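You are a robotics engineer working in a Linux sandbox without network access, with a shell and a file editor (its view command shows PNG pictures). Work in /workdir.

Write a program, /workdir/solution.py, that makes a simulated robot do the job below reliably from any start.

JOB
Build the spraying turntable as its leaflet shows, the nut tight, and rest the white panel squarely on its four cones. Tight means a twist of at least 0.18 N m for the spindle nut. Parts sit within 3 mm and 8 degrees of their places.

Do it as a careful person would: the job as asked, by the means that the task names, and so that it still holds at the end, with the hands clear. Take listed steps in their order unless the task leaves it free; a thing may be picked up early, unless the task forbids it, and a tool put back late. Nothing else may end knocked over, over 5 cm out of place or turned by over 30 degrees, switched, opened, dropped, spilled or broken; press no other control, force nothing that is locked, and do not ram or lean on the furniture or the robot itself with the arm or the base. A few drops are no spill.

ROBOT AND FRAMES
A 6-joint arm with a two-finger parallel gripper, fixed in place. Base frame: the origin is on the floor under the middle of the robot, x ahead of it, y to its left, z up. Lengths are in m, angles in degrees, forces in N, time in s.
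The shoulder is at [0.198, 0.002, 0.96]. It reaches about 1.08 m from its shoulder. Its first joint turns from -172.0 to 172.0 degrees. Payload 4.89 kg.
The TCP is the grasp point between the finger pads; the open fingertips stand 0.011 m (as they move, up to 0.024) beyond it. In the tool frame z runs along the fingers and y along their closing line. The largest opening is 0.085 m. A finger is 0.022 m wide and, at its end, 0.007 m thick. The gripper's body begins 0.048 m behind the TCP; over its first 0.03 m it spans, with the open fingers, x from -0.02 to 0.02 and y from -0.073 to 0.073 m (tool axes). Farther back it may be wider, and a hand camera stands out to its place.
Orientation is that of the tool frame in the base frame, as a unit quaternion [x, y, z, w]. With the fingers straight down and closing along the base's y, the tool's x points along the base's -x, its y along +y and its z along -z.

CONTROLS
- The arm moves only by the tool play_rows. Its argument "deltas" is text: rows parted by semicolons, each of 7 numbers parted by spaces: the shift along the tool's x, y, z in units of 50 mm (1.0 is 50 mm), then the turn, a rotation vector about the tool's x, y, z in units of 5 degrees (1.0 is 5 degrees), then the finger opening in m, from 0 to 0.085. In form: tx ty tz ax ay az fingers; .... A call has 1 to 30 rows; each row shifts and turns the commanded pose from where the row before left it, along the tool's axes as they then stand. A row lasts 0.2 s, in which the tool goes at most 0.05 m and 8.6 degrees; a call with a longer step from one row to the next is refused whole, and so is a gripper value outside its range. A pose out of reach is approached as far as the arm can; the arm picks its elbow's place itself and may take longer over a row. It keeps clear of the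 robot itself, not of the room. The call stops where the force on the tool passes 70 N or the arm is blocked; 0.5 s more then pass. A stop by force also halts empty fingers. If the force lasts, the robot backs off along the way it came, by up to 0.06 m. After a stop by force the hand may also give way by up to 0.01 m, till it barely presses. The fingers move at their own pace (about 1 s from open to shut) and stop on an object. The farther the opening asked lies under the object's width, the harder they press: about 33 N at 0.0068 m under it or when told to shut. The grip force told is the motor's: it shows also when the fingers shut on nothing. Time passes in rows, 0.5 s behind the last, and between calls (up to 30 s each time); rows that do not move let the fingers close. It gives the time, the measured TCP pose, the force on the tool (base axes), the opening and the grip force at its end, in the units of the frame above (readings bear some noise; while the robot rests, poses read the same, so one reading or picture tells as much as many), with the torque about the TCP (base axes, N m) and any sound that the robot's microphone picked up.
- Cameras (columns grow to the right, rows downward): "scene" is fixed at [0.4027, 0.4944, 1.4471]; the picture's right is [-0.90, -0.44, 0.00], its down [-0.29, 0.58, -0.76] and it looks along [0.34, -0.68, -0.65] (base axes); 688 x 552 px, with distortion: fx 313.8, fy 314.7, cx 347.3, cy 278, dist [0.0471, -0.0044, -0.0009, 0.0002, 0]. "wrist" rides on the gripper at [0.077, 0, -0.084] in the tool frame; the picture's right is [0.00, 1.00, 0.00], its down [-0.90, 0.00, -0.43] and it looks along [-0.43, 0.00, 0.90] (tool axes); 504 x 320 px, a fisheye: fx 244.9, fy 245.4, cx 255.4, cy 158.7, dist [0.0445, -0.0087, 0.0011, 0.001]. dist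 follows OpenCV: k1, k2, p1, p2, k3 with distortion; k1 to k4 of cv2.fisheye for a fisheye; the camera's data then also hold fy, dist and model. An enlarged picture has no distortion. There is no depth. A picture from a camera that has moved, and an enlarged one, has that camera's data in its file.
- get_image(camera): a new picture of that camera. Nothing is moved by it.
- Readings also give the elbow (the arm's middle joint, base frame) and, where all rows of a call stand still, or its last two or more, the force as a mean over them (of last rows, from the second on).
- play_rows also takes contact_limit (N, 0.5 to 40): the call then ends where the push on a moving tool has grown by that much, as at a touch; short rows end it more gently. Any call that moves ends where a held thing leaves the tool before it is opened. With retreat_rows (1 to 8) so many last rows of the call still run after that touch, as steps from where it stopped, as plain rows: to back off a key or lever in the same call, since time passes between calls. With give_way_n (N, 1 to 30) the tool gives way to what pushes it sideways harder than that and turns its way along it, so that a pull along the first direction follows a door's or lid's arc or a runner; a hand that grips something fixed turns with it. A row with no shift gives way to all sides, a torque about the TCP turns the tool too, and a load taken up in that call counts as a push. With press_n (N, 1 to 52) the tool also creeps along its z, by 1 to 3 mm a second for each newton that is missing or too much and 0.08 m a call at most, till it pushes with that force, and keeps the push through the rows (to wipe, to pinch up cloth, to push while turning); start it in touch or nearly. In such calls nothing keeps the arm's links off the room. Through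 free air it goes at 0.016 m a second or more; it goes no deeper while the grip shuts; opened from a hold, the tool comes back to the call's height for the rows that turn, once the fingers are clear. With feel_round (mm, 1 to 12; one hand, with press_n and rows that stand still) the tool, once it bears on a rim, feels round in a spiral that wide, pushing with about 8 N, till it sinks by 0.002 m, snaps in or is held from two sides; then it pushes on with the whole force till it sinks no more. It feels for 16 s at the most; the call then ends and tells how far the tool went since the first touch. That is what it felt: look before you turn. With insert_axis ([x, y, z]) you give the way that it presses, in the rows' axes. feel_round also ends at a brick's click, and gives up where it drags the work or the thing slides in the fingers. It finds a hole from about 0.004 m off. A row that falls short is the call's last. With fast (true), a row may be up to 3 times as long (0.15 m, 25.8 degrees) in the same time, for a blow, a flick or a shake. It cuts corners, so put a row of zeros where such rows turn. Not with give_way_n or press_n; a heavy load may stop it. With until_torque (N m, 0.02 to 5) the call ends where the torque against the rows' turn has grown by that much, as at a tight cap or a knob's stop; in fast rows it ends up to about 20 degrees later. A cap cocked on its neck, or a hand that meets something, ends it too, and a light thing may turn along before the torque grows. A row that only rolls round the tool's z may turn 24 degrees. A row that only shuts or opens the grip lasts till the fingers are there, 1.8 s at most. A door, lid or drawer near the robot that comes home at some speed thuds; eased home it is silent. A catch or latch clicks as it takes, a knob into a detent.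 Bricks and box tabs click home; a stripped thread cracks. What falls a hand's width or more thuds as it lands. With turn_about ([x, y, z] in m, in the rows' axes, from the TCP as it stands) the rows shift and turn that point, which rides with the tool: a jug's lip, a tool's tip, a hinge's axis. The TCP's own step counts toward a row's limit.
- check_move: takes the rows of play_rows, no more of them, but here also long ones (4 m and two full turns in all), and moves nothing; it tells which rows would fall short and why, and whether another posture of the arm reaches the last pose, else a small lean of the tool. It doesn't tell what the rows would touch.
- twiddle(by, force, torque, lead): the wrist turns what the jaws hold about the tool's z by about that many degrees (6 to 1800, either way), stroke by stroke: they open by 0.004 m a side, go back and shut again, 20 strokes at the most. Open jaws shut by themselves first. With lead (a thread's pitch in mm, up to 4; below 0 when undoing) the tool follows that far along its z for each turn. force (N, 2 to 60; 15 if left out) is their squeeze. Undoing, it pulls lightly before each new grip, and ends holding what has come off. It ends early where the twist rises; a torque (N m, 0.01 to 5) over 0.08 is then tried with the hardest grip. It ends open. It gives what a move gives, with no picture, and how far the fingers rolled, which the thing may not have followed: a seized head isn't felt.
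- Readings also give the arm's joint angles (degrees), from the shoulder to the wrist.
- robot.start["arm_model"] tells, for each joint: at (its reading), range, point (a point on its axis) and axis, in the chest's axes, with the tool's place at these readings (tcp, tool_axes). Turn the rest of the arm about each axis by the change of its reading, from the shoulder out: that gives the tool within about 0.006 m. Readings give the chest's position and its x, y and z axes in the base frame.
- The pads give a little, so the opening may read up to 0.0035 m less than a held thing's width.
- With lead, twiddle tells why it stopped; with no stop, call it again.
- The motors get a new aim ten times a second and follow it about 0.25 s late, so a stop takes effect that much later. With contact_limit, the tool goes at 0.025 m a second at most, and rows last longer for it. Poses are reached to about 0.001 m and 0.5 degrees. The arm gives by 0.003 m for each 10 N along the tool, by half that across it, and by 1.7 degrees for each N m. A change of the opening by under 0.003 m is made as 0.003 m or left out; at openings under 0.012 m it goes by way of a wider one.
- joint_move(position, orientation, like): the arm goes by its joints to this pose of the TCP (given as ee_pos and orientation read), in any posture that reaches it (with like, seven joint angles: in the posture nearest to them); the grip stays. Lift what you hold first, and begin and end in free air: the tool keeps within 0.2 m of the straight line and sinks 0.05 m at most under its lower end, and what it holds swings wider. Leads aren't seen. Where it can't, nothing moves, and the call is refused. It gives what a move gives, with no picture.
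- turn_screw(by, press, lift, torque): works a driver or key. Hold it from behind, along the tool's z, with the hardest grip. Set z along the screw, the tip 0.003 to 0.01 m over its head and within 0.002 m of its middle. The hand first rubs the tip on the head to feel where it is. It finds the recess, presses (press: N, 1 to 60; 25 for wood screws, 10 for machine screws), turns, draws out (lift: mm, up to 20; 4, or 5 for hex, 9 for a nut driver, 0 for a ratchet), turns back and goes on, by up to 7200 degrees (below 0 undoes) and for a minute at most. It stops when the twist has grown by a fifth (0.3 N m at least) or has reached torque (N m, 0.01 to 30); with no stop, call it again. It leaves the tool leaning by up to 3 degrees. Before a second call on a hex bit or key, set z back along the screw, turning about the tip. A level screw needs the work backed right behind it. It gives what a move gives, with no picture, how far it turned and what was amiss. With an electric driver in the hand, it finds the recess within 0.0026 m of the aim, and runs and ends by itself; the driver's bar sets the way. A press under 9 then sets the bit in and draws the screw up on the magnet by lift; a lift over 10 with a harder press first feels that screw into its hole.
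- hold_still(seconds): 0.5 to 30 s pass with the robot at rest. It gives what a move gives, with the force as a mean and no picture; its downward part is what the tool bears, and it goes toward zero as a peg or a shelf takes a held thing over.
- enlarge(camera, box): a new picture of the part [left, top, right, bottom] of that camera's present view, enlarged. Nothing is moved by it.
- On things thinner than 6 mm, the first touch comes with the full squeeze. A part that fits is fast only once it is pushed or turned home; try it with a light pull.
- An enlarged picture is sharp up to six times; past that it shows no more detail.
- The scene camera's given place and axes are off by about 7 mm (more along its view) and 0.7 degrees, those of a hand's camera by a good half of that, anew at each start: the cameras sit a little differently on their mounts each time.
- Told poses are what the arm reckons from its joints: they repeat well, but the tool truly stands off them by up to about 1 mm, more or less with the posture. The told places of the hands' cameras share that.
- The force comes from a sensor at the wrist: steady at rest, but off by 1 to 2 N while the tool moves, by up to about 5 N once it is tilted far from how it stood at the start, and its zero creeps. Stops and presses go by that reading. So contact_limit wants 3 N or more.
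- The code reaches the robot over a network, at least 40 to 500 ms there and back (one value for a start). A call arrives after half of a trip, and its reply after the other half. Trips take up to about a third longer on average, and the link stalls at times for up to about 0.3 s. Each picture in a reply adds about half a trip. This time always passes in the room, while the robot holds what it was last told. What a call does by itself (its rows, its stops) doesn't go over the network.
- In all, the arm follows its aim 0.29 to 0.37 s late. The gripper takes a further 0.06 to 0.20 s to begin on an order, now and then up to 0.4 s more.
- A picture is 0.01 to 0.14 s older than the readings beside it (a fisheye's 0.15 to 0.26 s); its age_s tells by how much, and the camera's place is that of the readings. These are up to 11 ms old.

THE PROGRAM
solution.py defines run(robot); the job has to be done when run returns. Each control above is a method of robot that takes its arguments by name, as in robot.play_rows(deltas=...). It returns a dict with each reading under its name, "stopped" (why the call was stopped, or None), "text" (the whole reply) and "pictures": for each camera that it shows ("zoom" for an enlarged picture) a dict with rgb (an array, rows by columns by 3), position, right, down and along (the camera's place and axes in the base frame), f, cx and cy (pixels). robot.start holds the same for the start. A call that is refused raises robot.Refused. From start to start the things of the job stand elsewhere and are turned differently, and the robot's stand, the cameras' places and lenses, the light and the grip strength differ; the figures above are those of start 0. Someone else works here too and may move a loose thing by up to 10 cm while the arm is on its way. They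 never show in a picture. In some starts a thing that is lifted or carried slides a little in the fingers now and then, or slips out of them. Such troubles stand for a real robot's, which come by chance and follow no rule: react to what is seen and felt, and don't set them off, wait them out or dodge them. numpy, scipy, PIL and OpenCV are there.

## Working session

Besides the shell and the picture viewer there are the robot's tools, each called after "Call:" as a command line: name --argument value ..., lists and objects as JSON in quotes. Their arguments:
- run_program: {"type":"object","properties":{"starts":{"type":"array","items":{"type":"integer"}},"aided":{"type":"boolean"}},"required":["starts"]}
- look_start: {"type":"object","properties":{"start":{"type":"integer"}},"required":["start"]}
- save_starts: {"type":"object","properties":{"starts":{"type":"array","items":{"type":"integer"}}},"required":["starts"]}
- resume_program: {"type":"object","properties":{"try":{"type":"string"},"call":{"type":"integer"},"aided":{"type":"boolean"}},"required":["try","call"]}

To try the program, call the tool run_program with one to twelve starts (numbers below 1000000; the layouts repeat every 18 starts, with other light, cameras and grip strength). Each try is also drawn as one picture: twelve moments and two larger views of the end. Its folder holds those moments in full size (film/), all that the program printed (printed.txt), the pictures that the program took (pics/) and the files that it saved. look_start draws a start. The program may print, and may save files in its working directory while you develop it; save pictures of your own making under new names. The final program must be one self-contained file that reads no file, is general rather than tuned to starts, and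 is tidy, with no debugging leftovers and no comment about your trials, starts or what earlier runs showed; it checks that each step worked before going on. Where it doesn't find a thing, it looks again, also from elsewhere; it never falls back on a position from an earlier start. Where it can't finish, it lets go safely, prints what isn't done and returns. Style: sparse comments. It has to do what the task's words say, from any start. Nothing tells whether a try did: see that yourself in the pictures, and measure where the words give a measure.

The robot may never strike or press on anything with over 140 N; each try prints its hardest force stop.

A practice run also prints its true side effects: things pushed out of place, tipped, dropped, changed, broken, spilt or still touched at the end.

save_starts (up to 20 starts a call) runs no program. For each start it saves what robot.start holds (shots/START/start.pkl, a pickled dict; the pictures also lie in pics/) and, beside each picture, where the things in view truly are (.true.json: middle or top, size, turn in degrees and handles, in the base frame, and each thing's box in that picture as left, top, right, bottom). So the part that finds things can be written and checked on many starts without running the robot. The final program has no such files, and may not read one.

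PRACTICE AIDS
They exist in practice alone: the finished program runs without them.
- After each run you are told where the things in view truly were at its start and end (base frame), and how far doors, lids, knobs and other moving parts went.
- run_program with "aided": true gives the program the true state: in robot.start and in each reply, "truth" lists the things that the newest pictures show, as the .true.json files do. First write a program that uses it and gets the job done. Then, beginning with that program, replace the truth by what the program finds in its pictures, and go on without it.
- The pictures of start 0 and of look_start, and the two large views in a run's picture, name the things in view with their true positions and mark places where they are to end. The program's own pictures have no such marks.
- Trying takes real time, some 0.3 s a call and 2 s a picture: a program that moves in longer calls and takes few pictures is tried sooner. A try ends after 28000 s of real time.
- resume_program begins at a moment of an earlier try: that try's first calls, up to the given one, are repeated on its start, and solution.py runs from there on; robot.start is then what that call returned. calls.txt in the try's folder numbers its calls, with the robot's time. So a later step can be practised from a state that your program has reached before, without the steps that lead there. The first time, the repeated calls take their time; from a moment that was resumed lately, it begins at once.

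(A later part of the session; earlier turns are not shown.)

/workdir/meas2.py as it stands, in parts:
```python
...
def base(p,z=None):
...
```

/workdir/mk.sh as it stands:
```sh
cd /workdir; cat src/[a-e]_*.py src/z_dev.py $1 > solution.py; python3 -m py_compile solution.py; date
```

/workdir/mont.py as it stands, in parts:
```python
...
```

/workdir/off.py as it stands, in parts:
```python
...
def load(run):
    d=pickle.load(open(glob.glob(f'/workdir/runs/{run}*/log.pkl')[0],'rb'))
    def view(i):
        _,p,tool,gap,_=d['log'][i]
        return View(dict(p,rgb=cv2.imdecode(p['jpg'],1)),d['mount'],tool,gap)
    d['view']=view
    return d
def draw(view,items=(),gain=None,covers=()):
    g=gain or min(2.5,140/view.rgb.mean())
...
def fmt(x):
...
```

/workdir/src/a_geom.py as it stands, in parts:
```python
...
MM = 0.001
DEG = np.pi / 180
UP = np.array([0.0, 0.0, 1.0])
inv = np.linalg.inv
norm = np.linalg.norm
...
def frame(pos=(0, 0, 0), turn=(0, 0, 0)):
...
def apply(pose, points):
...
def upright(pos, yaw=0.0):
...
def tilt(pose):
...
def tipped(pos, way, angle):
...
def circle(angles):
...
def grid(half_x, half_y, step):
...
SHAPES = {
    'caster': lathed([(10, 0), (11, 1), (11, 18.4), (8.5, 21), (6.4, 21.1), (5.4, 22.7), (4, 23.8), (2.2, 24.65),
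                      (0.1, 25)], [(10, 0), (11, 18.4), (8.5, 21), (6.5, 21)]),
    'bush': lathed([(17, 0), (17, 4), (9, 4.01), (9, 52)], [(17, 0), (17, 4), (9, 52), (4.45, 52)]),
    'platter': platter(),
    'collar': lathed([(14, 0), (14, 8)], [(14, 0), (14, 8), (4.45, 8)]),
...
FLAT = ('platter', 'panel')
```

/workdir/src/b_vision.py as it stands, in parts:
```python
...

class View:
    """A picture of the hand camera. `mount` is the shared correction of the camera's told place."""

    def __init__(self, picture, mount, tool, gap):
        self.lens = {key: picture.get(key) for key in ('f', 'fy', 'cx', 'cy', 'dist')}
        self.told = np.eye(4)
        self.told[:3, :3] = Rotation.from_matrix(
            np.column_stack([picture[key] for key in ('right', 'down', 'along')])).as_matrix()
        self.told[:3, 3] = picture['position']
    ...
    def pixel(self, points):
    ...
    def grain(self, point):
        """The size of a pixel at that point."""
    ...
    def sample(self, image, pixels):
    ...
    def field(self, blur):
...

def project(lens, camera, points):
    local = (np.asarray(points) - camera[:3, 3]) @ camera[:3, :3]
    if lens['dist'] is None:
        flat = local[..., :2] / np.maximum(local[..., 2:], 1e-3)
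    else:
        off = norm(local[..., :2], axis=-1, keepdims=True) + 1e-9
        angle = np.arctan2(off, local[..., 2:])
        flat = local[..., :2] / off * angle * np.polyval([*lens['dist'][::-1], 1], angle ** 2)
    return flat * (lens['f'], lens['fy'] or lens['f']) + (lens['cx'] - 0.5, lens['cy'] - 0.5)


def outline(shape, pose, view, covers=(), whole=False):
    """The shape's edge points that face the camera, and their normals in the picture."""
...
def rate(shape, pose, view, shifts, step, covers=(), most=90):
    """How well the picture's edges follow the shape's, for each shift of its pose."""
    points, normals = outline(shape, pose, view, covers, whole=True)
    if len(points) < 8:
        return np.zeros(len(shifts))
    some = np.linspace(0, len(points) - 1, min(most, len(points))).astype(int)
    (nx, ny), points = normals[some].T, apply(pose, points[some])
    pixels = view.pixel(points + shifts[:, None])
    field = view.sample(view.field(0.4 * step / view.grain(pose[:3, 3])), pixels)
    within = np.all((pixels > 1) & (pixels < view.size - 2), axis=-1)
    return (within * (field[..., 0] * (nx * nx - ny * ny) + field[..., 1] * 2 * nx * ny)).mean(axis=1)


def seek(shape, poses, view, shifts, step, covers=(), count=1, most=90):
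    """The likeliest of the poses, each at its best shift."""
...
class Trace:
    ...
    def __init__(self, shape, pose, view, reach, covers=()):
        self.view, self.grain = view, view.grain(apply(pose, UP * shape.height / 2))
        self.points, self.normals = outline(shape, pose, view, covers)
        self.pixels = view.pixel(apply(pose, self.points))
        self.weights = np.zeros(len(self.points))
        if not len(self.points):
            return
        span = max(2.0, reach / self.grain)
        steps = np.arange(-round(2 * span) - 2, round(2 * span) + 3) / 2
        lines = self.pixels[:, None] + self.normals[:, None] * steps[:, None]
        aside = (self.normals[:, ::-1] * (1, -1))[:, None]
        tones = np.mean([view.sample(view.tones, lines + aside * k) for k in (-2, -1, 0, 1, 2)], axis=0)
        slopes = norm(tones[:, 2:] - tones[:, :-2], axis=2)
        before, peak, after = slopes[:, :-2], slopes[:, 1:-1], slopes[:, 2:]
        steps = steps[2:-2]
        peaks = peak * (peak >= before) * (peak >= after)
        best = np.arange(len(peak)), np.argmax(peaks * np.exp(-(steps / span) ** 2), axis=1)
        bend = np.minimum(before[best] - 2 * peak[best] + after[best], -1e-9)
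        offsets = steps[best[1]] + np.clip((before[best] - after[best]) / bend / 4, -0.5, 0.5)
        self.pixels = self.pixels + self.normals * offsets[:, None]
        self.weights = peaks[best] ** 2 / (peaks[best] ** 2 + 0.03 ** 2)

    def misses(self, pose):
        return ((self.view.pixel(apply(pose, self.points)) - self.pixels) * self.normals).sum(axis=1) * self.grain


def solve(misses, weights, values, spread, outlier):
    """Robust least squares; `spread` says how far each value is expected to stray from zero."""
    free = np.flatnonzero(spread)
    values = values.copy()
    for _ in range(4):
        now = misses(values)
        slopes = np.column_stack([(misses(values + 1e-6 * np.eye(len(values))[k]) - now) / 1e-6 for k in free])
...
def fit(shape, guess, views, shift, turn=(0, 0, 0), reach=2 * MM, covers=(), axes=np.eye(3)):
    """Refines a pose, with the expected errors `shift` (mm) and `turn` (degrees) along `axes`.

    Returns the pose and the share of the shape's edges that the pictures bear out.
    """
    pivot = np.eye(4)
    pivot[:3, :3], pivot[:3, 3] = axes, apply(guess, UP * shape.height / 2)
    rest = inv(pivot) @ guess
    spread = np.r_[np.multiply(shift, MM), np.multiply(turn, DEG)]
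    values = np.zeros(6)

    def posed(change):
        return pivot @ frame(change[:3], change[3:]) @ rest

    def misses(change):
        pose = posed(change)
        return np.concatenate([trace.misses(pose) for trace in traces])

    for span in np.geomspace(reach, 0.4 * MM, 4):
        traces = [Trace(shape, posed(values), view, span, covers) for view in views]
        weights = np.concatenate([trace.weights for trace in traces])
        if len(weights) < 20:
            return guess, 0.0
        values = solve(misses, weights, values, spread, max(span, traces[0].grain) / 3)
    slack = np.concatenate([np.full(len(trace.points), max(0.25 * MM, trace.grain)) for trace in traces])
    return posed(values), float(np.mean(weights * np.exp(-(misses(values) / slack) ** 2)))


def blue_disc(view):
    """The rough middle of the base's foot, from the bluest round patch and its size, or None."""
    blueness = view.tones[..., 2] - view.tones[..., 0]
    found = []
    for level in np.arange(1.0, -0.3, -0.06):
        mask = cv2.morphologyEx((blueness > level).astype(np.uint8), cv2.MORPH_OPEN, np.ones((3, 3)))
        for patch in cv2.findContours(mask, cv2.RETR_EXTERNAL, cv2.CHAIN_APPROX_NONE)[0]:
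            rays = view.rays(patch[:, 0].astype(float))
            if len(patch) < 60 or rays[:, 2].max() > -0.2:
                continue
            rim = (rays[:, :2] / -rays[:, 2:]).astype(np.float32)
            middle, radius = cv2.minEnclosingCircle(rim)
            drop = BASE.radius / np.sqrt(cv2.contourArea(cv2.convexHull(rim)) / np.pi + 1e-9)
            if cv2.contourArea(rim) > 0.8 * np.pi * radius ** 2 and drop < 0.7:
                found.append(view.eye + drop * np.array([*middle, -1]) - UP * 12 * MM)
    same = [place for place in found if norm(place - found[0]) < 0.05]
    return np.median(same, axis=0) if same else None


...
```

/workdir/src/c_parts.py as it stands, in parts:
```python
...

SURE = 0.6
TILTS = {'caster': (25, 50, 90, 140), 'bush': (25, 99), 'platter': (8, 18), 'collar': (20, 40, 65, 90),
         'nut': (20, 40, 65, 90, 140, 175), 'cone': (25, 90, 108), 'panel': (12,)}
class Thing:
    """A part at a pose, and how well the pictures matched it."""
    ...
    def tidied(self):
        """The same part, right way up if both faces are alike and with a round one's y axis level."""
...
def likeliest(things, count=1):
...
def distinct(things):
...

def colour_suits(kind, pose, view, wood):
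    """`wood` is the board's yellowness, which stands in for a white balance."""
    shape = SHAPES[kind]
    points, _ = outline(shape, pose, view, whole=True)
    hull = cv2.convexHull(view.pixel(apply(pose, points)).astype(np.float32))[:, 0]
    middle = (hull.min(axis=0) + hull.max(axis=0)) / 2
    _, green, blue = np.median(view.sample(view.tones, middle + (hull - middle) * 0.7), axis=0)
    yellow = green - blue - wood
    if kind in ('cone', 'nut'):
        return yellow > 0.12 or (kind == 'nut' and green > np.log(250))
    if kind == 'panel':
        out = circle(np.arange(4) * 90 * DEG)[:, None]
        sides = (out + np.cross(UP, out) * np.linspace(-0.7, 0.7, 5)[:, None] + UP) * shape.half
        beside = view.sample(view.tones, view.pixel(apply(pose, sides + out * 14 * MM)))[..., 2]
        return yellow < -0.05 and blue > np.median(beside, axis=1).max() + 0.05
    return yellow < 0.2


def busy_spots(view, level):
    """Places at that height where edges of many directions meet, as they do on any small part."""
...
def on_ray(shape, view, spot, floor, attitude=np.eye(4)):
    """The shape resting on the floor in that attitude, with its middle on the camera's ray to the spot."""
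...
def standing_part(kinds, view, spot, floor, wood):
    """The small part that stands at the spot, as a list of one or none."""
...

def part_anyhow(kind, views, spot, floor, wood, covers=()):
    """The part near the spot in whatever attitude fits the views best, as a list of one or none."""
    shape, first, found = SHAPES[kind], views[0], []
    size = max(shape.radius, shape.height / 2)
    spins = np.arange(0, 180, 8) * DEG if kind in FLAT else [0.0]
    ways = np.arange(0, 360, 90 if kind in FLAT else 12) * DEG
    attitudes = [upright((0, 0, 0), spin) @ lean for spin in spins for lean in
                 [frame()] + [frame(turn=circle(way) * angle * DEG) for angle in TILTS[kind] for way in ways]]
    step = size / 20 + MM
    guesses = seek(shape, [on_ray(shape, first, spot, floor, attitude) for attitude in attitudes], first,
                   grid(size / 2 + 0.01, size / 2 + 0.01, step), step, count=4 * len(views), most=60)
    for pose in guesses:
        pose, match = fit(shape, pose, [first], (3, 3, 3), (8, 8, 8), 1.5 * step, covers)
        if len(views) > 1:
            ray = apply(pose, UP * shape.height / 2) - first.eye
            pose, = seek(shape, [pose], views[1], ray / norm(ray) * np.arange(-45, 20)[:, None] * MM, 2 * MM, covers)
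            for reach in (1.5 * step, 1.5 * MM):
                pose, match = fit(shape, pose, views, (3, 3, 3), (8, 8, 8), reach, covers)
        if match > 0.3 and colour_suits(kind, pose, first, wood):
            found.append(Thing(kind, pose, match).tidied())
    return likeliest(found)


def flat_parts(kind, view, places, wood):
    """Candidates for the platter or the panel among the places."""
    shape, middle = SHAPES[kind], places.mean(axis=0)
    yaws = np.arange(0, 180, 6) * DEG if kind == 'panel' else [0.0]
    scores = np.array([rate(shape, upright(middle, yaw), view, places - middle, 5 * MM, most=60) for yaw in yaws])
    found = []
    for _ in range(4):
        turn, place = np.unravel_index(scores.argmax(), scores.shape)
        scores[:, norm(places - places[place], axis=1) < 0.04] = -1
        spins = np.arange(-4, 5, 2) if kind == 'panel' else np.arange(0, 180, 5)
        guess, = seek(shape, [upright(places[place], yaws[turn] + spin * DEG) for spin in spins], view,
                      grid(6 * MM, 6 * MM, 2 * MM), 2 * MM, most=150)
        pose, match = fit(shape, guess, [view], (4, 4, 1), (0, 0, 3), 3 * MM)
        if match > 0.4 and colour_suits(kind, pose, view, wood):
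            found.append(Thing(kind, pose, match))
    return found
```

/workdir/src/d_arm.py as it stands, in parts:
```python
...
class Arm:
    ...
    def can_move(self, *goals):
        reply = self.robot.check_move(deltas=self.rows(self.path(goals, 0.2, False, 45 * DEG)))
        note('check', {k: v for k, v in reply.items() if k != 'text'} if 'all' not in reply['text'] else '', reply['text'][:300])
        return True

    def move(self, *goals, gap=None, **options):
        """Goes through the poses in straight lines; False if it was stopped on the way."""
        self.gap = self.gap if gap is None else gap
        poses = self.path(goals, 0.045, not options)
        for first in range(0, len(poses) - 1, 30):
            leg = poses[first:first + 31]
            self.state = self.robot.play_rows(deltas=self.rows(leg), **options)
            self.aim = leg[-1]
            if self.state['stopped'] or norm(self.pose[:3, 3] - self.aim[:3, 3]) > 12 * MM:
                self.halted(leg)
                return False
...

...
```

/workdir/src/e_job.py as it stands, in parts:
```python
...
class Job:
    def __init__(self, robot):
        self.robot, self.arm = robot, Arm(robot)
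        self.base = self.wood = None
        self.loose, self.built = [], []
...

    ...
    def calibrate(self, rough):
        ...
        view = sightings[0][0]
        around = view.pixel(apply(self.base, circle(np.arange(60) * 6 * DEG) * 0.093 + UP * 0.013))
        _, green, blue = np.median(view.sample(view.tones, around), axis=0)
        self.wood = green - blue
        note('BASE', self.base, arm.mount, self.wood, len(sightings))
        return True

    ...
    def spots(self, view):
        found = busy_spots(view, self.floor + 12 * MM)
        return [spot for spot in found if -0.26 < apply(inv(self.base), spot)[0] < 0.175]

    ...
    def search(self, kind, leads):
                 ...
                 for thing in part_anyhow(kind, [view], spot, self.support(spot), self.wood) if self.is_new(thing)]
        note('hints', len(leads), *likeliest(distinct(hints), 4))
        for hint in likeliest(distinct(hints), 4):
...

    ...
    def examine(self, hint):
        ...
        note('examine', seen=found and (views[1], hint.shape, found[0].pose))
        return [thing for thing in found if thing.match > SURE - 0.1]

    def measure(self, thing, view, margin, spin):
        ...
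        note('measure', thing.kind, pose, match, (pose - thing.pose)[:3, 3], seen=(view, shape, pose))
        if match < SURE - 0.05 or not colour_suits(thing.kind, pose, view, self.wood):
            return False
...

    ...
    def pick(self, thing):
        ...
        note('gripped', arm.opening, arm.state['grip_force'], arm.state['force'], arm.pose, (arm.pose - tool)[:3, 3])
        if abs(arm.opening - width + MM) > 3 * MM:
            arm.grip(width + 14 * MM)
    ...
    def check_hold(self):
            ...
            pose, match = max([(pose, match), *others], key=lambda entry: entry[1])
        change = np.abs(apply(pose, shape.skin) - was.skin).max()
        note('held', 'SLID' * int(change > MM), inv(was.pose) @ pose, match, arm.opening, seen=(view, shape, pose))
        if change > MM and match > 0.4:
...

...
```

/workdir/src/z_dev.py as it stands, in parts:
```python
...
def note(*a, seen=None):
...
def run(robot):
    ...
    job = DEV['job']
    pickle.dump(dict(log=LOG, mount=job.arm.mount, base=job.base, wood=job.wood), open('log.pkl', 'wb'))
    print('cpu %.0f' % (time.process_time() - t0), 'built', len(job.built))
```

```bash
cd /workdir && python3 - <<'E'
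s=open('src/c_parts.py').read()
a=s.index("def part_anyhow"); b=s.index("def flat_parts")
s=s[:a]+'''def part_anyhow(kind, views, spot, floor, wood, covers=()):
    """The part near the spot in whatever attitude fits the views best, as a list of one or none."""
    shape, first, guesses, found = SHAPES[kind], views[0], [], []
    size = max(shape.radius, shape.height / 2)
    step = size / 25 + 0.6 * MM
    spins = np.arange(0, 180, 8) * DEG if kind in FLAT else [0.0]
    for angle in np.array([0, *TILTS[kind]]) * DEG:
        ways = np.arange(0, 360 if angle else 1, 90 if kind in FLAT else 10) * DEG
        poses = [on_ray(shape, first, spot, floor, upright((0, 0, 0), spin) @ frame(turn=circle(way) * angle))
                 for spin in spins for way in ways]
        guesses += seek(shape, poses, first, grid(*[size / 2 + 0.01] * 2, step), step, count=3 * len(views), most=60)
    for pose in guesses:
        pose, match = fit(shape, pose, [first], (3, 3, 3), (8, 8, 8), 1.5 * step, covers)
        if len(views) > 1:
            ray = apply(pose, UP * shape.height / 2) - first.eye
            pose, = seek(shape, [pose], views[1], ray / norm(ray) * np.arange(-45, 20)[:, None] * MM, 2 * MM, covers)
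            for reach in (2 * step, step):
                pose, match = fit(shape, pose, views, (3, 3, 3), (8, 8, 8), reach, covers)
        if match > 0.2 and colour_suits(kind, pose, first, wood):
            found.append(Thing(kind, pose, match).tidied())
    return likeliest(found)


'''+s[b:]
s=s.replace("""    _, green, blue = np.median(view.sample(view.tones, middle + (hull - middle) * 0.7), axis=0)
    yellow = green - blue - wood
""","""    _, green, blue = np.median(view.sample(view.tones, middle + (hull - middle) * 0.7), axis=0)
    yellow = green - blue - wood
    inner = view.sample(view.tones, middle + (hull - middle) * np.array([0.2, 0.45, 0.7])[:, None, None])
    if np.percentile(inner[..., 1] - inner[..., 2], 75) - wood < -0.62:
        return False
""")
open('src/c_parts.py','w').write(s)
s=open('src/b_vision.py').read()
s=s.replace("""        self.weights = np.zeros(len(self.points))
        if not""","""        self.weights = self.crispness = np.zeros(len(self.points))
        if not""")
s=s.replace("""        self.weights = peaks[best] ** 2 / (peaks[best] ** 2 + 0.03 ** 2)
""","""        self.weights = peaks[best] ** 2 / (peaks[best] ** 2 + 0.03 ** 2)
        self.crispness = np.maximum(agreement(view.sample(view.edges, self.pixels), self.normals), 0)
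""")
s=s.replace("""    (nx, ny), points = normals[some].T, apply(pose, points[some])
    pixels = view.pixel(points + shifts[:, None])
""","""    pixels = view.pixel(apply(pose, points[some]) + shifts[:, None])
""")
s=s.replace("(within * (field[..., 0] * (nx * nx - ny * ny) + field[..., 1] * 2 * nx * ny)).mean(axis=1)","(within * agreement(field, normals[some])).mean(axis=1)")
s=s.replace("def project(lens",'''def agreement(field, normals):
    nx, ny = normals.T
    return field[..., 0] * (nx * nx - ny * ny) + field[..., 1] * 2 * nx * ny


def project(lens''')
s=s.replace("""    return posed(values), float(np.mean(weights * np.exp(-(misses(values) / slack) ** 2)))""","""    crispness = np.concatenate([trace.crispness for trace in traces]) if CRISP[0] else weights
    return posed(values), float(np.mean(crispness * np.exp(-(misses(values) / slack) ** 2)))""")
s=s.replace("class View:","CRISP = [1]\nclass View:")
open('src/b_vision.py','w').write(s)
E
cat > t7.py <<'E'
from off import *
import re
NAMES={'ball caster':'caster','nylon bush':'bush','platter':'platter','retaining collar':'collar','spindle nut':'nut','painting cone':'cone','primed panel':'panel'}
def truth(st):
    import json; seen={}
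    for f in glob.glob(f'shots/{st%18}/**/*.true.json',recursive=True):
        for t in json.load(open(f))['things']: seen[t['name']+str(t['centre'])]=t
    out=[]
    for t in seen.values():
        if t['name'] in NAMES:
            k=NAMES[t['name']]
            P=tipped(t['centre'],np.pi,t['tilt']*DEG) if t['tilt']>3 else upright(t['centre'],t['yaw']*DEG*(k in FLAT))
            out.append(Thing(k,P@frame(-UP*SHAPES[k].height/2)))
    return out
if __name__=='__main__':
  SURE=0.0
  for run,st,kind in (('010_start16',16,'caster'),('010_start3',3,'nut'),('007',2,'collar')):
    d=load(run); base=d['base']; T=truth(st)
    for c in (0,1):
        CRISP[0]=c; good={}; bad=[]; hints=[]; t0=time.time(); n=0
        for i in range(9,24):
            v=d['view'](i)
            if v.lens['dist'] is not None: continue
            for s in busy_spots(v,base[2,3]+0.012):
                if not -0.25<apply(inv(base),s)[0]<0.16: continue
                near=[j for j,t in enumerate(T) if norm((t.middle-s)[:2])<t.shape.radius+0.012]
                onbase=norm((s-base[:3,3])[:2])<0.098
                if not onbase:
                  for th in standing_part(['caster','bush','collar','nut','cone'],v,s,base[2,3],d['wood']):
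                    j=[j for j,t in enumerate(T) if t.kind==th.kind and norm(t.middle-th.middle)<0.004 and tilt(t.pose)<0.1]
                    if j: good[j[0]]=max(good.get(j[0],0),th.match)
                    elif not near or tilt(T[near[0]].pose)>0.1: bad.append(th.match)
                if not near or tilt(T[near[0]].pose)>0.1:
                    n+=1
                    hints+=[(round(t.match,2),'T' if near else 'b' if onbase else '',round(tilt(t.pose)/DEG)) for t in part_anyhow(kind,[v],s,base[2,3]+(0.016 if onbase else -0.009*bool(near)),d['wood'])]
        print(run,c,'good',sorted(round(g,2) for g in good.values()),'bad',sorted(round(b,2) for b in bad)[-4:],'\n   hints',n,sorted(hints)[::-1][:8],'%.0fs'%(time.time()-t0))
        if st==16:
            C=np.array([0.5195,-0.202,0.75])
            for ij,s,f in (((84,85),C+(0.005,0,0),-0.009),((67,68),np.array([0.66,-0.08,0.776]),0.016),((30,31),np.array([0.9,0.07,0.76]),0)):
                r=part_anyhow('caster',[d['view'](i) for i in ij],s,base[2,3]+f,d['wood'])
                print('   ',[(fmt(t.pose),round(t.match,2)) for t in r])
E
python3 t7.py
```

```text
010_start16 0 good [0.64, 0.67, 0.71, 0.74, 0.77, 0.78, 0.81, 0.82, 0.85, 0.86, 0.87] bad [] 
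   hints 25 [(0.69, 'T', 90), (0.68, 'T', 90), (0.63, 'b', 145), (0.63, 'T', 89), (0.63, 'T', 89), (0.62, 'b', 145), (0.61, 'b', 145), (0.61, 'b', 145)] 31s
    [('[532.59 -202.51 749.72 | -126.36 1.79 126.57]', 0.61)]
    [('[660.60 -81.51 775.05 | 52.28 144.76 -12.66]', 0.42)]
    [('[915.94 74.81 784.06 | -143.68 76.48 36.33]', 0.38)]
010_start16 1 good [0.61, 0.62, 0.62, 0.63, 0.68, 0.68, 0.69, 0.7, 0.73] bad [] 
   hints 25 [(0.56, 'b', 145), (0.55, 'b', 145), (0.55, 'b', 145), (0.54, 'b', 145), (0.48, 'b', 0), (0.48, 'b', 0), (0.47, 'b', 144), (0.47, 'b', 144)] 31s
    [('[532.59 -202.51 749.72 | -126.36 1.79 126.57]', 0.46)]
    [('[660.60 -81.51 775.05 | 52.28 144.76 -12.66]', 0.33)]
    [('[915.94 74.81 784.06 | -143.68 76.48 36.33]', 0.26)]
010_start3 0 good [0.63, 0.69, 0.72, 0.74, 0.76, 0.78, 0.79, 0.81, 0.81, 0.83, 0.86] bad [] 
   hints 26 [(0.57, 'T', 34), (0.55, 'T', 34), (0.43, '', 92)] 41s
010_start3 1 good [0.62, 0.62, 0.66, 0.68, 0.73, 0.73, 0.77] bad [] 
   hints 26 [(0.52, 'T', 35), (0.5, 'T', 34), (0.28, '', 92)] 42s
007 0 good [0.75, 0.76, 0.78, 0.81, 0.81, 0.84, 0.85, 0.85, 0.86, 0.86, 0.87, 0.88] bad [] 
   hints 32 [(0.76, 'b', 90), (0.71, '', 86), (0.71, '', 72), (0.7, 'b', 90), (0.69, '', 72), (0.68, '', 72), (0.67, 'b', 87), (0.67, '', 90)] 34s
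007 1 good [0.61, 0.62, 0.63, 0.63, 0.64, 0.65, 0.69, 0.69, 0.71, 0.8, 0.82] bad [] 
   hints 32 [(0.66, '', 86), (0.65, '', 86), (0.65, '', 72), (0.64, '', 72), (0.63, 'b', 90), (0.62, '', 90), (0.59, 'b', 90), (0.58, '', 90)] 37s
```

```bash
cd /workdir && python3 - <<'E'
s=open('src/b_vision.py').read()
s=s.replace("self.weights = self.crispness = np","self.weights = np")
s=s.replace("""        self.crispness = np.maximum(agreement(view.sample(view.edges, self.pixels), self.normals), 0)
""","")
s=s.replace("CRISP = [1]\n","")
a=s.index("    slack = np.concatenate"); b=s.index("def blue_disc")
s=s[:a]+'''    return posed(values), float(np.mean([trace.match(posed(values)) for trace in traces]))


'''+s[b:]
s=s.replace('''* self.normals).sum(axis=1) * self.grain
''','''* self.normals).sum(axis=1) * self.grain

    def match(self, pose):
        """The share of the edges that the picture bears out, with all directions counting alike."""
        if len(self.points) < 10:
            return 0.0
        hits = self.weights * np.exp(-(self.misses(pose) / max(0.25 * MM, self.grain)) ** 2)
        return np.average(hits, weights=1 / ((self.normals @ self.normals.T) ** 4).sum(axis=1))
''')
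s=s.replace("Returns the pose and the share of the shape's edges that the pictures bear out.","Returns the pose and its match.")
s=s.replace('''def agreement(field, normals):
    nx, ny = normals.T
    return field[..., 0] * (nx * nx - ny * ny) + field[..., 1] * 2 * nx * ny


''','')
s=s.replace("""    pixels = view.pixel(apply(pose, points[some]) + shifts[:, None])
""","""    nx, ny = normals[some].T
    pixels = view.pixel(apply(pose, points[some]) + shifts[:, None])
""")
s=s.replace("(within * agreement(field, normals[some])).mean(axis=1)","(within * (field[..., 0] * (nx * nx - ny * ny) + field[..., 1] * 2 * nx * ny)).mean(axis=1)")
open('src/b_vision.py','w').write(s)
s=open('t7.py').read()
s=s.replace("for c in (0,1):\n        CRISP[0]=c;","for c in (0,):\n        import off; off.SURE=0.3;")
s=s.replace("        print(run,c","""        v=d['view'](3); tone=lambda p:(lambda t:np.round([t[0]-t[2],t[1]-t[2]],2))(np.median(v.sample(v.tones,v.pixel(apply(base,p))),axis=0))
        print('wood',tone(circle(np.arange(60)*0.1)*0.093+UP*0.013),'base',tone(circle(np.arange(60)*0.1)*0.04+UP*0.016))
        print(run,c""")
open('t7.py','w').write(s)
E
python3 t7.py
```

```text
wood [0.61 0.38] base [-0.31 -0.11]
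010_start16 0 good [0.65, 0.67, 0.71, 0.74, 0.78, 0.79, 0.81, 0.82, 0.85, 0.86, 0.87] bad [0.33, 0.33, 0.35, 0.36] 
   hints 25 [(0.72, 'T', 90), (0.72, 'T', 90), (0.67, 'T', 89), (0.67, 'T', 89), (0.63, 'b', 145), (0.62, 'b', 145), (0.61, 'b', 145), (0.61, 'b', 145)] 33s
    [('[532.59 -202.51 749.72 | -126.36 1.79 126.57]', 0.62)]
    [('[660.60 -81.51 775.05 | 52.28 144.76 -12.66]', 0.44)]
    [('[911.53 84.66 779.63 | 107.26 98.56 -41.81]', 0.37)]
wood [0.55 0.37] base [-0.54 -0.22]
010_start3 0 good [0.61, 0.69, 0.73, 0.74, 0.75, 0.78, 0.8, 0.81, 0.81, 0.82, 0.86] bad [0.46, 0.5] 
   hints 26 [(0.57, 'T', 34), (0.55, 'T', 34), (0.34, '', 92)] 45s
wood [0.52 0.34] base [-0.64 -0.29]
007 0 good [0.74, 0.76, 0.79, 0.81, 0.82, 0.84, 0.85, 0.85, 0.86, 0.86, 0.87, 0.87] bad [0.4, 0.41, 0.42, 0.42] 
   hints 32 [(0.66, '', 72), (0.66, '', 72), (0.66, '', 69), (0.63, '', 88), (0.58, 'b', 25), (0.57, 'b', 90), (0.57, 'b', 24), (0.55, '', 66)] 38s
```

```bash
cd /workdir && python3 - <<'E'
s=open('src/c_parts.py').read()
a=s.index("def colour_suits"); b=s.index("    if kind in ('cone', 'nut'):")
s=s[:a]+'''def colour_suits(kind, pose, view, palette):
    """The tones of the board and the base in `palette` stand in for a white balance."""
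    shape = SHAPES[kind]
    points, _ = outline(shape, pose, view, whole=True)
    hull = cv2.convexHull(view.pixel(apply(pose, points)).astype(np.float32))[:, 0]
    middle = (hull.min(axis=0) + hull.max(axis=0)) / 2
    tones = view.sample(view.tones, middle + (hull - middle) * np.array([0.2, 0.45, 0.7])[:, None, None])
    if np.percentile((tones - palette.base) @ (1, 0, -1), 75) < 0.17:
        return False
    _, green, blue = np.median(tones[-1], axis=0)
    yellow = green - blue - palette.board @ (0, 1, -1)
'''+s[b:]
s=s.replace("wood","palette").replace("SURE = 0.6\n","Palette = namedtuple('Palette', 'board base')\nSURE = 0.55\n")
open('src/c_parts.py','w').write(s)
s=open('src/d_arm.py').read()
a=s.index("        note('check'"); b=s.index("    def move(")
s=s[:a]+"""        note('check', reply['text'][:400])
        return 'every row is in reach' in reply['text']

"""+s[b:]
open('src/d_arm.py','w').write(s)
s=open('src/e_job.py').read()
a=s.index("        around = view.pixel"); b=s.index("        note('BASE'")
s=s[:a]+"""        rings = [apply(self.base, circle(np.arange(60) * 6 * DEG) * radius + UP * 0.014) for radius in (0.093, 0.03)]
        self.palette = Palette(*np.median(view.sample(view.tones, view.pixel(rings)), axis=1))
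"""+s[b:]
s=s.replace("self.wood","self.palette")
s=s.replace("if -0.26 < apply(inv(self.base), spot)[0] < 0.175]","if -0.25 < apply(inv(self.base), spot)[0] < 0.16]")
s=s.replace("likeliest(distinct(hints), 4)","likeliest(distinct(hints), 6)")
s=s.replace("if thing.match > SURE - 0.1]","if thing.match > SURE - 0.03]")
s=s.replace("if match < SURE - 0.05 or not","if match < SURE - 0.1 * (not level) or not")
s=s.replace("if abs(arm.opening - width + MM) > 3 * MM:","if abs(arm.opening - width + MM) > 3.5 * MM:")
s=s.replace("change = np.abs(apply(pose, shape.skin) - was.skin).max()","change = np.abs(view.pixel(apply(pose, shape.skin)) - view.pixel(was.skin)).max() * view.grain(was.middle)")
s=s.replace("'SLID' * int(change > MM), inv(was.pose) @ pose, match,","'SLID' * int(change > MM), '%.1f' % (change / MM), inv(arm.pose) @ pose @ inv(held.pose), match,")
s=s.replace("'held', 'SLID' * int(change > MM)","'SLID' if change > MM else 'held '")
open('src/e_job.py','w').write(s)
s=open('src/z_dev.py').read()
s=s.replace("wood=job.wood","wood=job.palette and tuple(job.palette)")
open('src/z_dev.py','w').write(s)
s=open('off.py').read()
s=s.replace("    d['view']=view\n","    d['view']=view\n    if isinstance(d['wood'],tuple): d['wood']=Palette(*d['wood'])\n")
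open('off.py','w').write(s)
E
sh mk.sh
```

```text
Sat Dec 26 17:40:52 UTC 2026
```

Call:
run_program --starts '[16,9,8,15,12,10]'

```text
start 16: the program ran to its end; ended at 893 s after 590 calls; force stops 0; side effects: none; picture: runs/011_start16/film.png
truly, at the start (base frame, m): ball caster middle [0.589, -0.175, 0.761], turned -86.0 degrees; ball caster middle [0.52, -0.202, 0.751], turned 88.0 degrees; ball caster middle [0.559, -0.096, 0.761], turned 75.0 degrees; ball caster middle [0.564, -0.41, 0.761], turned -5.0 degrees; ball caster middle [0.708, -0.161, 0.761], turned 54.0 degrees; nylon bush middle [0.592, -0.019, 0.775], turned -65.0 degrees; platter middle [0.742, 0.203, 0.761], turned -90.0 degrees; retaining collar middle [0.612, 0.169, 0.753], turned -5.0 degrees; painting cone middle [0.715, -0.322, 0.774], turned -34.0 degrees; painting cone middle [0.591, -0.223, 0.774], turned 85.0 degrees; painting cone middle [0.549, -0.312, 0.774], turned 170.0 degrees; painting cone middle [0.642, -0.392, 0.774], turned 59.0 degrees; primed panel middle [0.807, -0.277, 0.756], turned -87.0 degrees; spindle nut middle [0.563, 0.078, 0.756], turned 162.0 degrees; turntable base middle [0.712, -0.047, 0.795], turned -90.0 degrees; turntable parts board middle [0.702, -0.047, 0.744], turned -90.0 degrees
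truly, at the end (base frame, m): platter middle [0.712, -0.046, 0.802], turned -90.0 degrees; painting cone middle [0.731, -0.107, 0.824], turned -64.0 degrees; painting cone middle [0.693, 0.014, 0.824], turned 139.0 degrees; painting cone middle [0.691, -0.106, 0.824], turned 88.0 degrees; primed panel middle [0.712, -0.047, 0.856], turned 89.0 degrees; turntable base middle [0.712, -0.047, 0.795], turned -90.0 degrees; turntable parts board middle [0.702, -0.047, 0.744], turned -90.0 degrees; turntable leaflet middle [0.981, -0.045, 0.873], turned -91.0 degrees
cpu 86 built 14

start 9: the program ran to its end; ended at 1070 s after 554 calls; force stops 0; side effects: none; picture: runs/011_start9/film.png
truly, at the start (base frame, m): ball caster middle [0.541, -0.027, 0.761], turned -67.0 degrees; ball caster middle [0.628, -0.341, 0.761], turned 72.0 degrees; ball caster middle [0.496, -0.464, 0.761], turned 8.0 degrees; ball caster middle [0.588, -0.4, 0.761], turned -147.0 degrees; ball caster middle [0.558, -0.331, 0.761], turned -96.0 degrees; nylon bush middle [0.444, -0.201, 0.775], turned -72.0 degrees; platter middle [0.651, 0.156, 0.761], turned -98.0 degrees; retaining collar middle [0.6, -0.003, 0.753], turned -138.0 degrees; painting cone middle [0.486, -0.113, 0.774], turned 168.0 degrees; painting cone middle [0.709, -0.334, 0.774], turned 90.0 degrees; painting cone middle [0.453, -0.251, 0.774], turned 73.0 degrees; painting cone middle [0.477, -0.366, 0.774], turned 28.0 degrees; primed panel middle [0.713, -0.443, 0.756], turned 111.0 degrees; spindle nut middle [0.43, 0.005, 0.751], turned 106.0 degrees
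truly, at the end (base frame, m): platter middle [0.612, -0.147, 0.802], turned -90.0 degrees; painting cone middle [0.632, -0.087, 0.824], turned -166.0 degrees; painting cone middle [0.592, -0.086, 0.824], turned -11.0 degrees; painting cone middle [0.592, -0.207, 0.824], turned 58.0 degrees; primed panel middle [0.612, -0.147, 0.856], turned -91.0 degrees; turntable base middle [0.612, -0.147, 0.795], turned -90.0 degrees; turntable parts board middle [0.602, -0.147, 0.744], turned -90.0 degrees; turntable leaflet middle [0.883, -0.154, 0.873], turned -90.0 degrees
cpu 91 built 14

start 8: the program ran to its end; ended at 795 s after 576 calls; force stops 0; side effects: none; picture: runs/011_start8/film.png
truly, at the start (base frame, m): ball caster middle [0.578, -0.333, 0.761], turned 12.0 degrees; ball caster middle [0.742, -0.601, 0.761], turned -3.0 degrees; ball caster middle [0.629, -0.428, 0.761], turned 98.0 degrees; ball caster middle [0.639, -0.603, 0.761], turned 81.0 degrees; ball caster middle [0.808, -0.611, 0.761], turned -10.0 degrees; nylon bush middle [0.585, -0.168, 0.775], turned -26.0 degrees; platter middle [0.604, 0.097, 0.761], turned -171.0 degrees; retaining collar middle [0.778, -0.133, 0.753], turned -5.0 degrees; painting cone middle [0.587, -0.249, 0.774], turned -27.0 degrees; painting cone middle [0.68, -0.542, 0.774], turned -54.0 degrees; painting cone middle [0.675, -0.415, 0.774], turned -15.0 degrees; painting cone middle [0.71, -0.366, 0.774], turned 30.0 degrees; primed panel middle [0.807, -0.477, 0.756], turned -87.0 degrees; spindle nut middle [0.619, -0.095, 0.756], turned 168.0 degrees
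truly, at the end (base frame, m): platter middle [0.712, -0.247, 0.802], turned -90.0 degrees; retaining collar middle [0.713, -0.247, 0.821], turned -56.0 degrees; painting cone middle [0.733, -0.307, 0.824], turned -57.0 degrees; painting cone middle [0.692, -0.187, 0.824], turned -85.0 degrees; painting cone middle [0.693, -0.307, 0.824], turned 16.0 degrees; painting cone middle [0.732, -0.187, 0.824], turned -30.0 degrees; primed panel middle [0.713, -0.247, 0.856], turned -89.0 degrees; turntable base middle [0.712, -0.247, 0.795], turned -90.0 degrees; turntable parts board middle [0.702, -0.247, 0.744], turned -90.0 degrees; turntable leaflet middle [0.982, -0.306, 0.873], turned -91.0 degrees
cpu 29 built 14

start 15: the program ran to its end; ended at 914 s after 610 calls; force stops 0; side effects: none; picture: runs/011_start15/film.png
truly, at the start (base frame, m): ball caster middle [0.691, -0.437, 0.761], turned 33.0 degrees; ball caster middle [0.633, -0.32, 0.761], turned 71.0 degrees; ball caster middle [0.816, -0.317, 0.761], turned 46.0 degrees; ball caster middle [0.596, -0.275, 0.761], turned 0.0 degrees; ball caster middle [0.688, -0.555, 0.761], turned 79.0 degrees; nylon bush middle [0.841, -0.049, 0.775], turned 29.0 degrees; platter middle [0.751, 0.135, 0.761], turned -96.0 degrees; retaining collar middle [0.598, -0.063, 0.753], turned 57.0 degrees; painting cone middle [0.59, -0.445, 0.774], turned -69.0 degrees; painting cone middle [0.757, -0.481, 0.774], turned -145.0 degrees; painting cone middle [0.823, -0.545, 0.774], turned -102.0 degrees; painting cone middle [0.611, -0.494, 0.774], turned 122.0 degrees; primed panel middle [0.857, -0.427, 0.756], turned -87.0 degrees; spindle nut middle [0.736, -0.077, 0.756], turned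 116.0 degrees
truly, at the end (base frame, m): platter middle [0.762, -0.197, 0.802], turned -90.0 degrees; retaining collar middle [0.762, -0.197, 0.821], turned 58.0 degrees; painting cone middle [0.782, -0.257, 0.824], turned -90.0 degrees; painting cone middle [0.742, -0.258, 0.824], turned -13.0 degrees; painting cone middle [0.743, -0.137, 0.824], turned 92.0 degrees; primed panel middle [0.763, -0.198, 0.856], turned 90.0 degrees; turntable base middle [0.762, -0.197, 0.795], turned -90.0 degrees; turntable parts board middle [0.752, -0.197, 0.744], turned -90.0 degrees; turntable leaflet middle [1.03, -0.227, 0.873], turned -90.0 degrees
cpu 39 built 14

start 12: the program ran to its end; ended at 891 s after 575 calls; force stops 0; side effects: none; picture: runs/011_start12/film.png
truly, at the start (base frame, m): ball caster middle [0.715, -0.075, 0.761], turned -76.0 degrees; ball caster middle [0.781, -0.353, 0.761], turned -40.0 degrees; ball caster middle [0.823, -0.321, 0.761], turned -174.0 degrees; ball caster middle [0.617, -0.118, 0.761], turned -17.0 degrees; ball caster middle [0.669, -0.311, 0.761], turned 1.0 degrees; nylon bush middle [0.721, -0.317, 0.775], turned -170.0 degrees; platter middle [0.789, 0.144, 0.761], turned -19.0 degrees; retaining collar middle [0.809, -0.07, 0.753], turned 8.0 degrees; painting cone middle [0.618, -0.194, 0.774], turned 27.0 degrees; painting cone middle [0.611, -0.302, 0.774], turned 79.0 degrees; painting cone middle [0.692, -0.542, 0.774], turned -81.0 degrees; painting cone middle [0.637, -0.55, 0.774], turned -174.0 degrees; primed panel middle [0.867, -0.471, 0.756], turned 104.0 degrees; spindle nut middle [0.591, -0.052, 0.756], turned -146.0 degrees
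truly, at the end (base frame, m): platter middle [0.762, -0.197, 0.802], turned -89.0 degrees; retaining collar middle [0.763, -0.197, 0.821], turned -41.0 degrees; painting cone middle [0.783, -0.257, 0.824], turned -3.0 degrees; painting cone middle [0.781, -0.137, 0.824], turned 109.0 degrees; painting cone middle [0.743, -0.257, 0.824], turned -51.0 degrees; painting cone middle [0.742, -0.137, 0.824], turned 161.0 degrees; primed panel middle [0.762, -0.196, 0.856], turned 91.0 degrees; turntable base middle [0.762, -0.197, 0.795], turned -90.0 degrees; turntable parts board middle [0.752, -0.197, 0.744], turned -90.0 degrees; turntable leaflet middle [1.032, -0.221, 0.873], turned -89.0 degrees
cpu 41 built 14

start 10: the program ran to its end; ended at 1135 s after 717 calls; force stops 0; side effects: none; picture: runs/011_start10/film.png
truly, at the start (base frame, m): ball caster middle [0.482, -0.132, 0.761], turned 10.0 degrees; ball caster middle [0.598, -0.207, 0.761], turned 94.0 degrees; ball caster middle [0.581, -0.254, 0.761], turned -145.0 degrees; ball caster middle [0.551, -0.435, 0.761], turned 25.0 degrees; ball caster middle [0.6, -0.305, 0.761], turned -120.0 degrees; nylon bush middle [0.443, -0.043, 0.775], turned 112.0 degrees; platter middle [0.642, 0.153, 0.761], turned -90.0 degrees; retaining collar middle [0.434, 0.045, 0.751], turned 157.0 degrees; painting cone middle [0.499, -0.258, 0.774], turned -28.0 degrees; painting cone middle [0.49, -0.421, 0.774], turned -90.0 degrees; painting cone middle [0.445, -0.398, 0.774], turned -20.0 degrees; painting cone middle [0.465, -0.178, 0.774], turned 125.0 degrees; primed panel middle [0.697, -0.367, 0.756], turned 88.0 degrees; spindle nut middle [0.593, 0.028, 0.756], turned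 11.0 degrees
truly, at the end (base frame, m): platter middle [0.613, -0.097, 0.802], turned -90.0 degrees; painting cone middle [0.593, -0.036, 0.824], turned -120.0 degrees; painting cone middle [0.592, -0.157, 0.824], turned 10.0 degrees; painting cone middle [0.633, -0.037, 0.824], turned 154.0 degrees; primed panel middle [0.613, -0.096, 0.856], turned 89.0 degrees; turntable base middle [0.612, -0.097, 0.795], turned -90.0 degrees; turntable parts board middle [0.602, -0.097, 0.744], turned -90.0 degrees; turntable leaflet middle [0.877, -0.097, 0.873], turned -90.0 degrees
cpu 241 built 14
```

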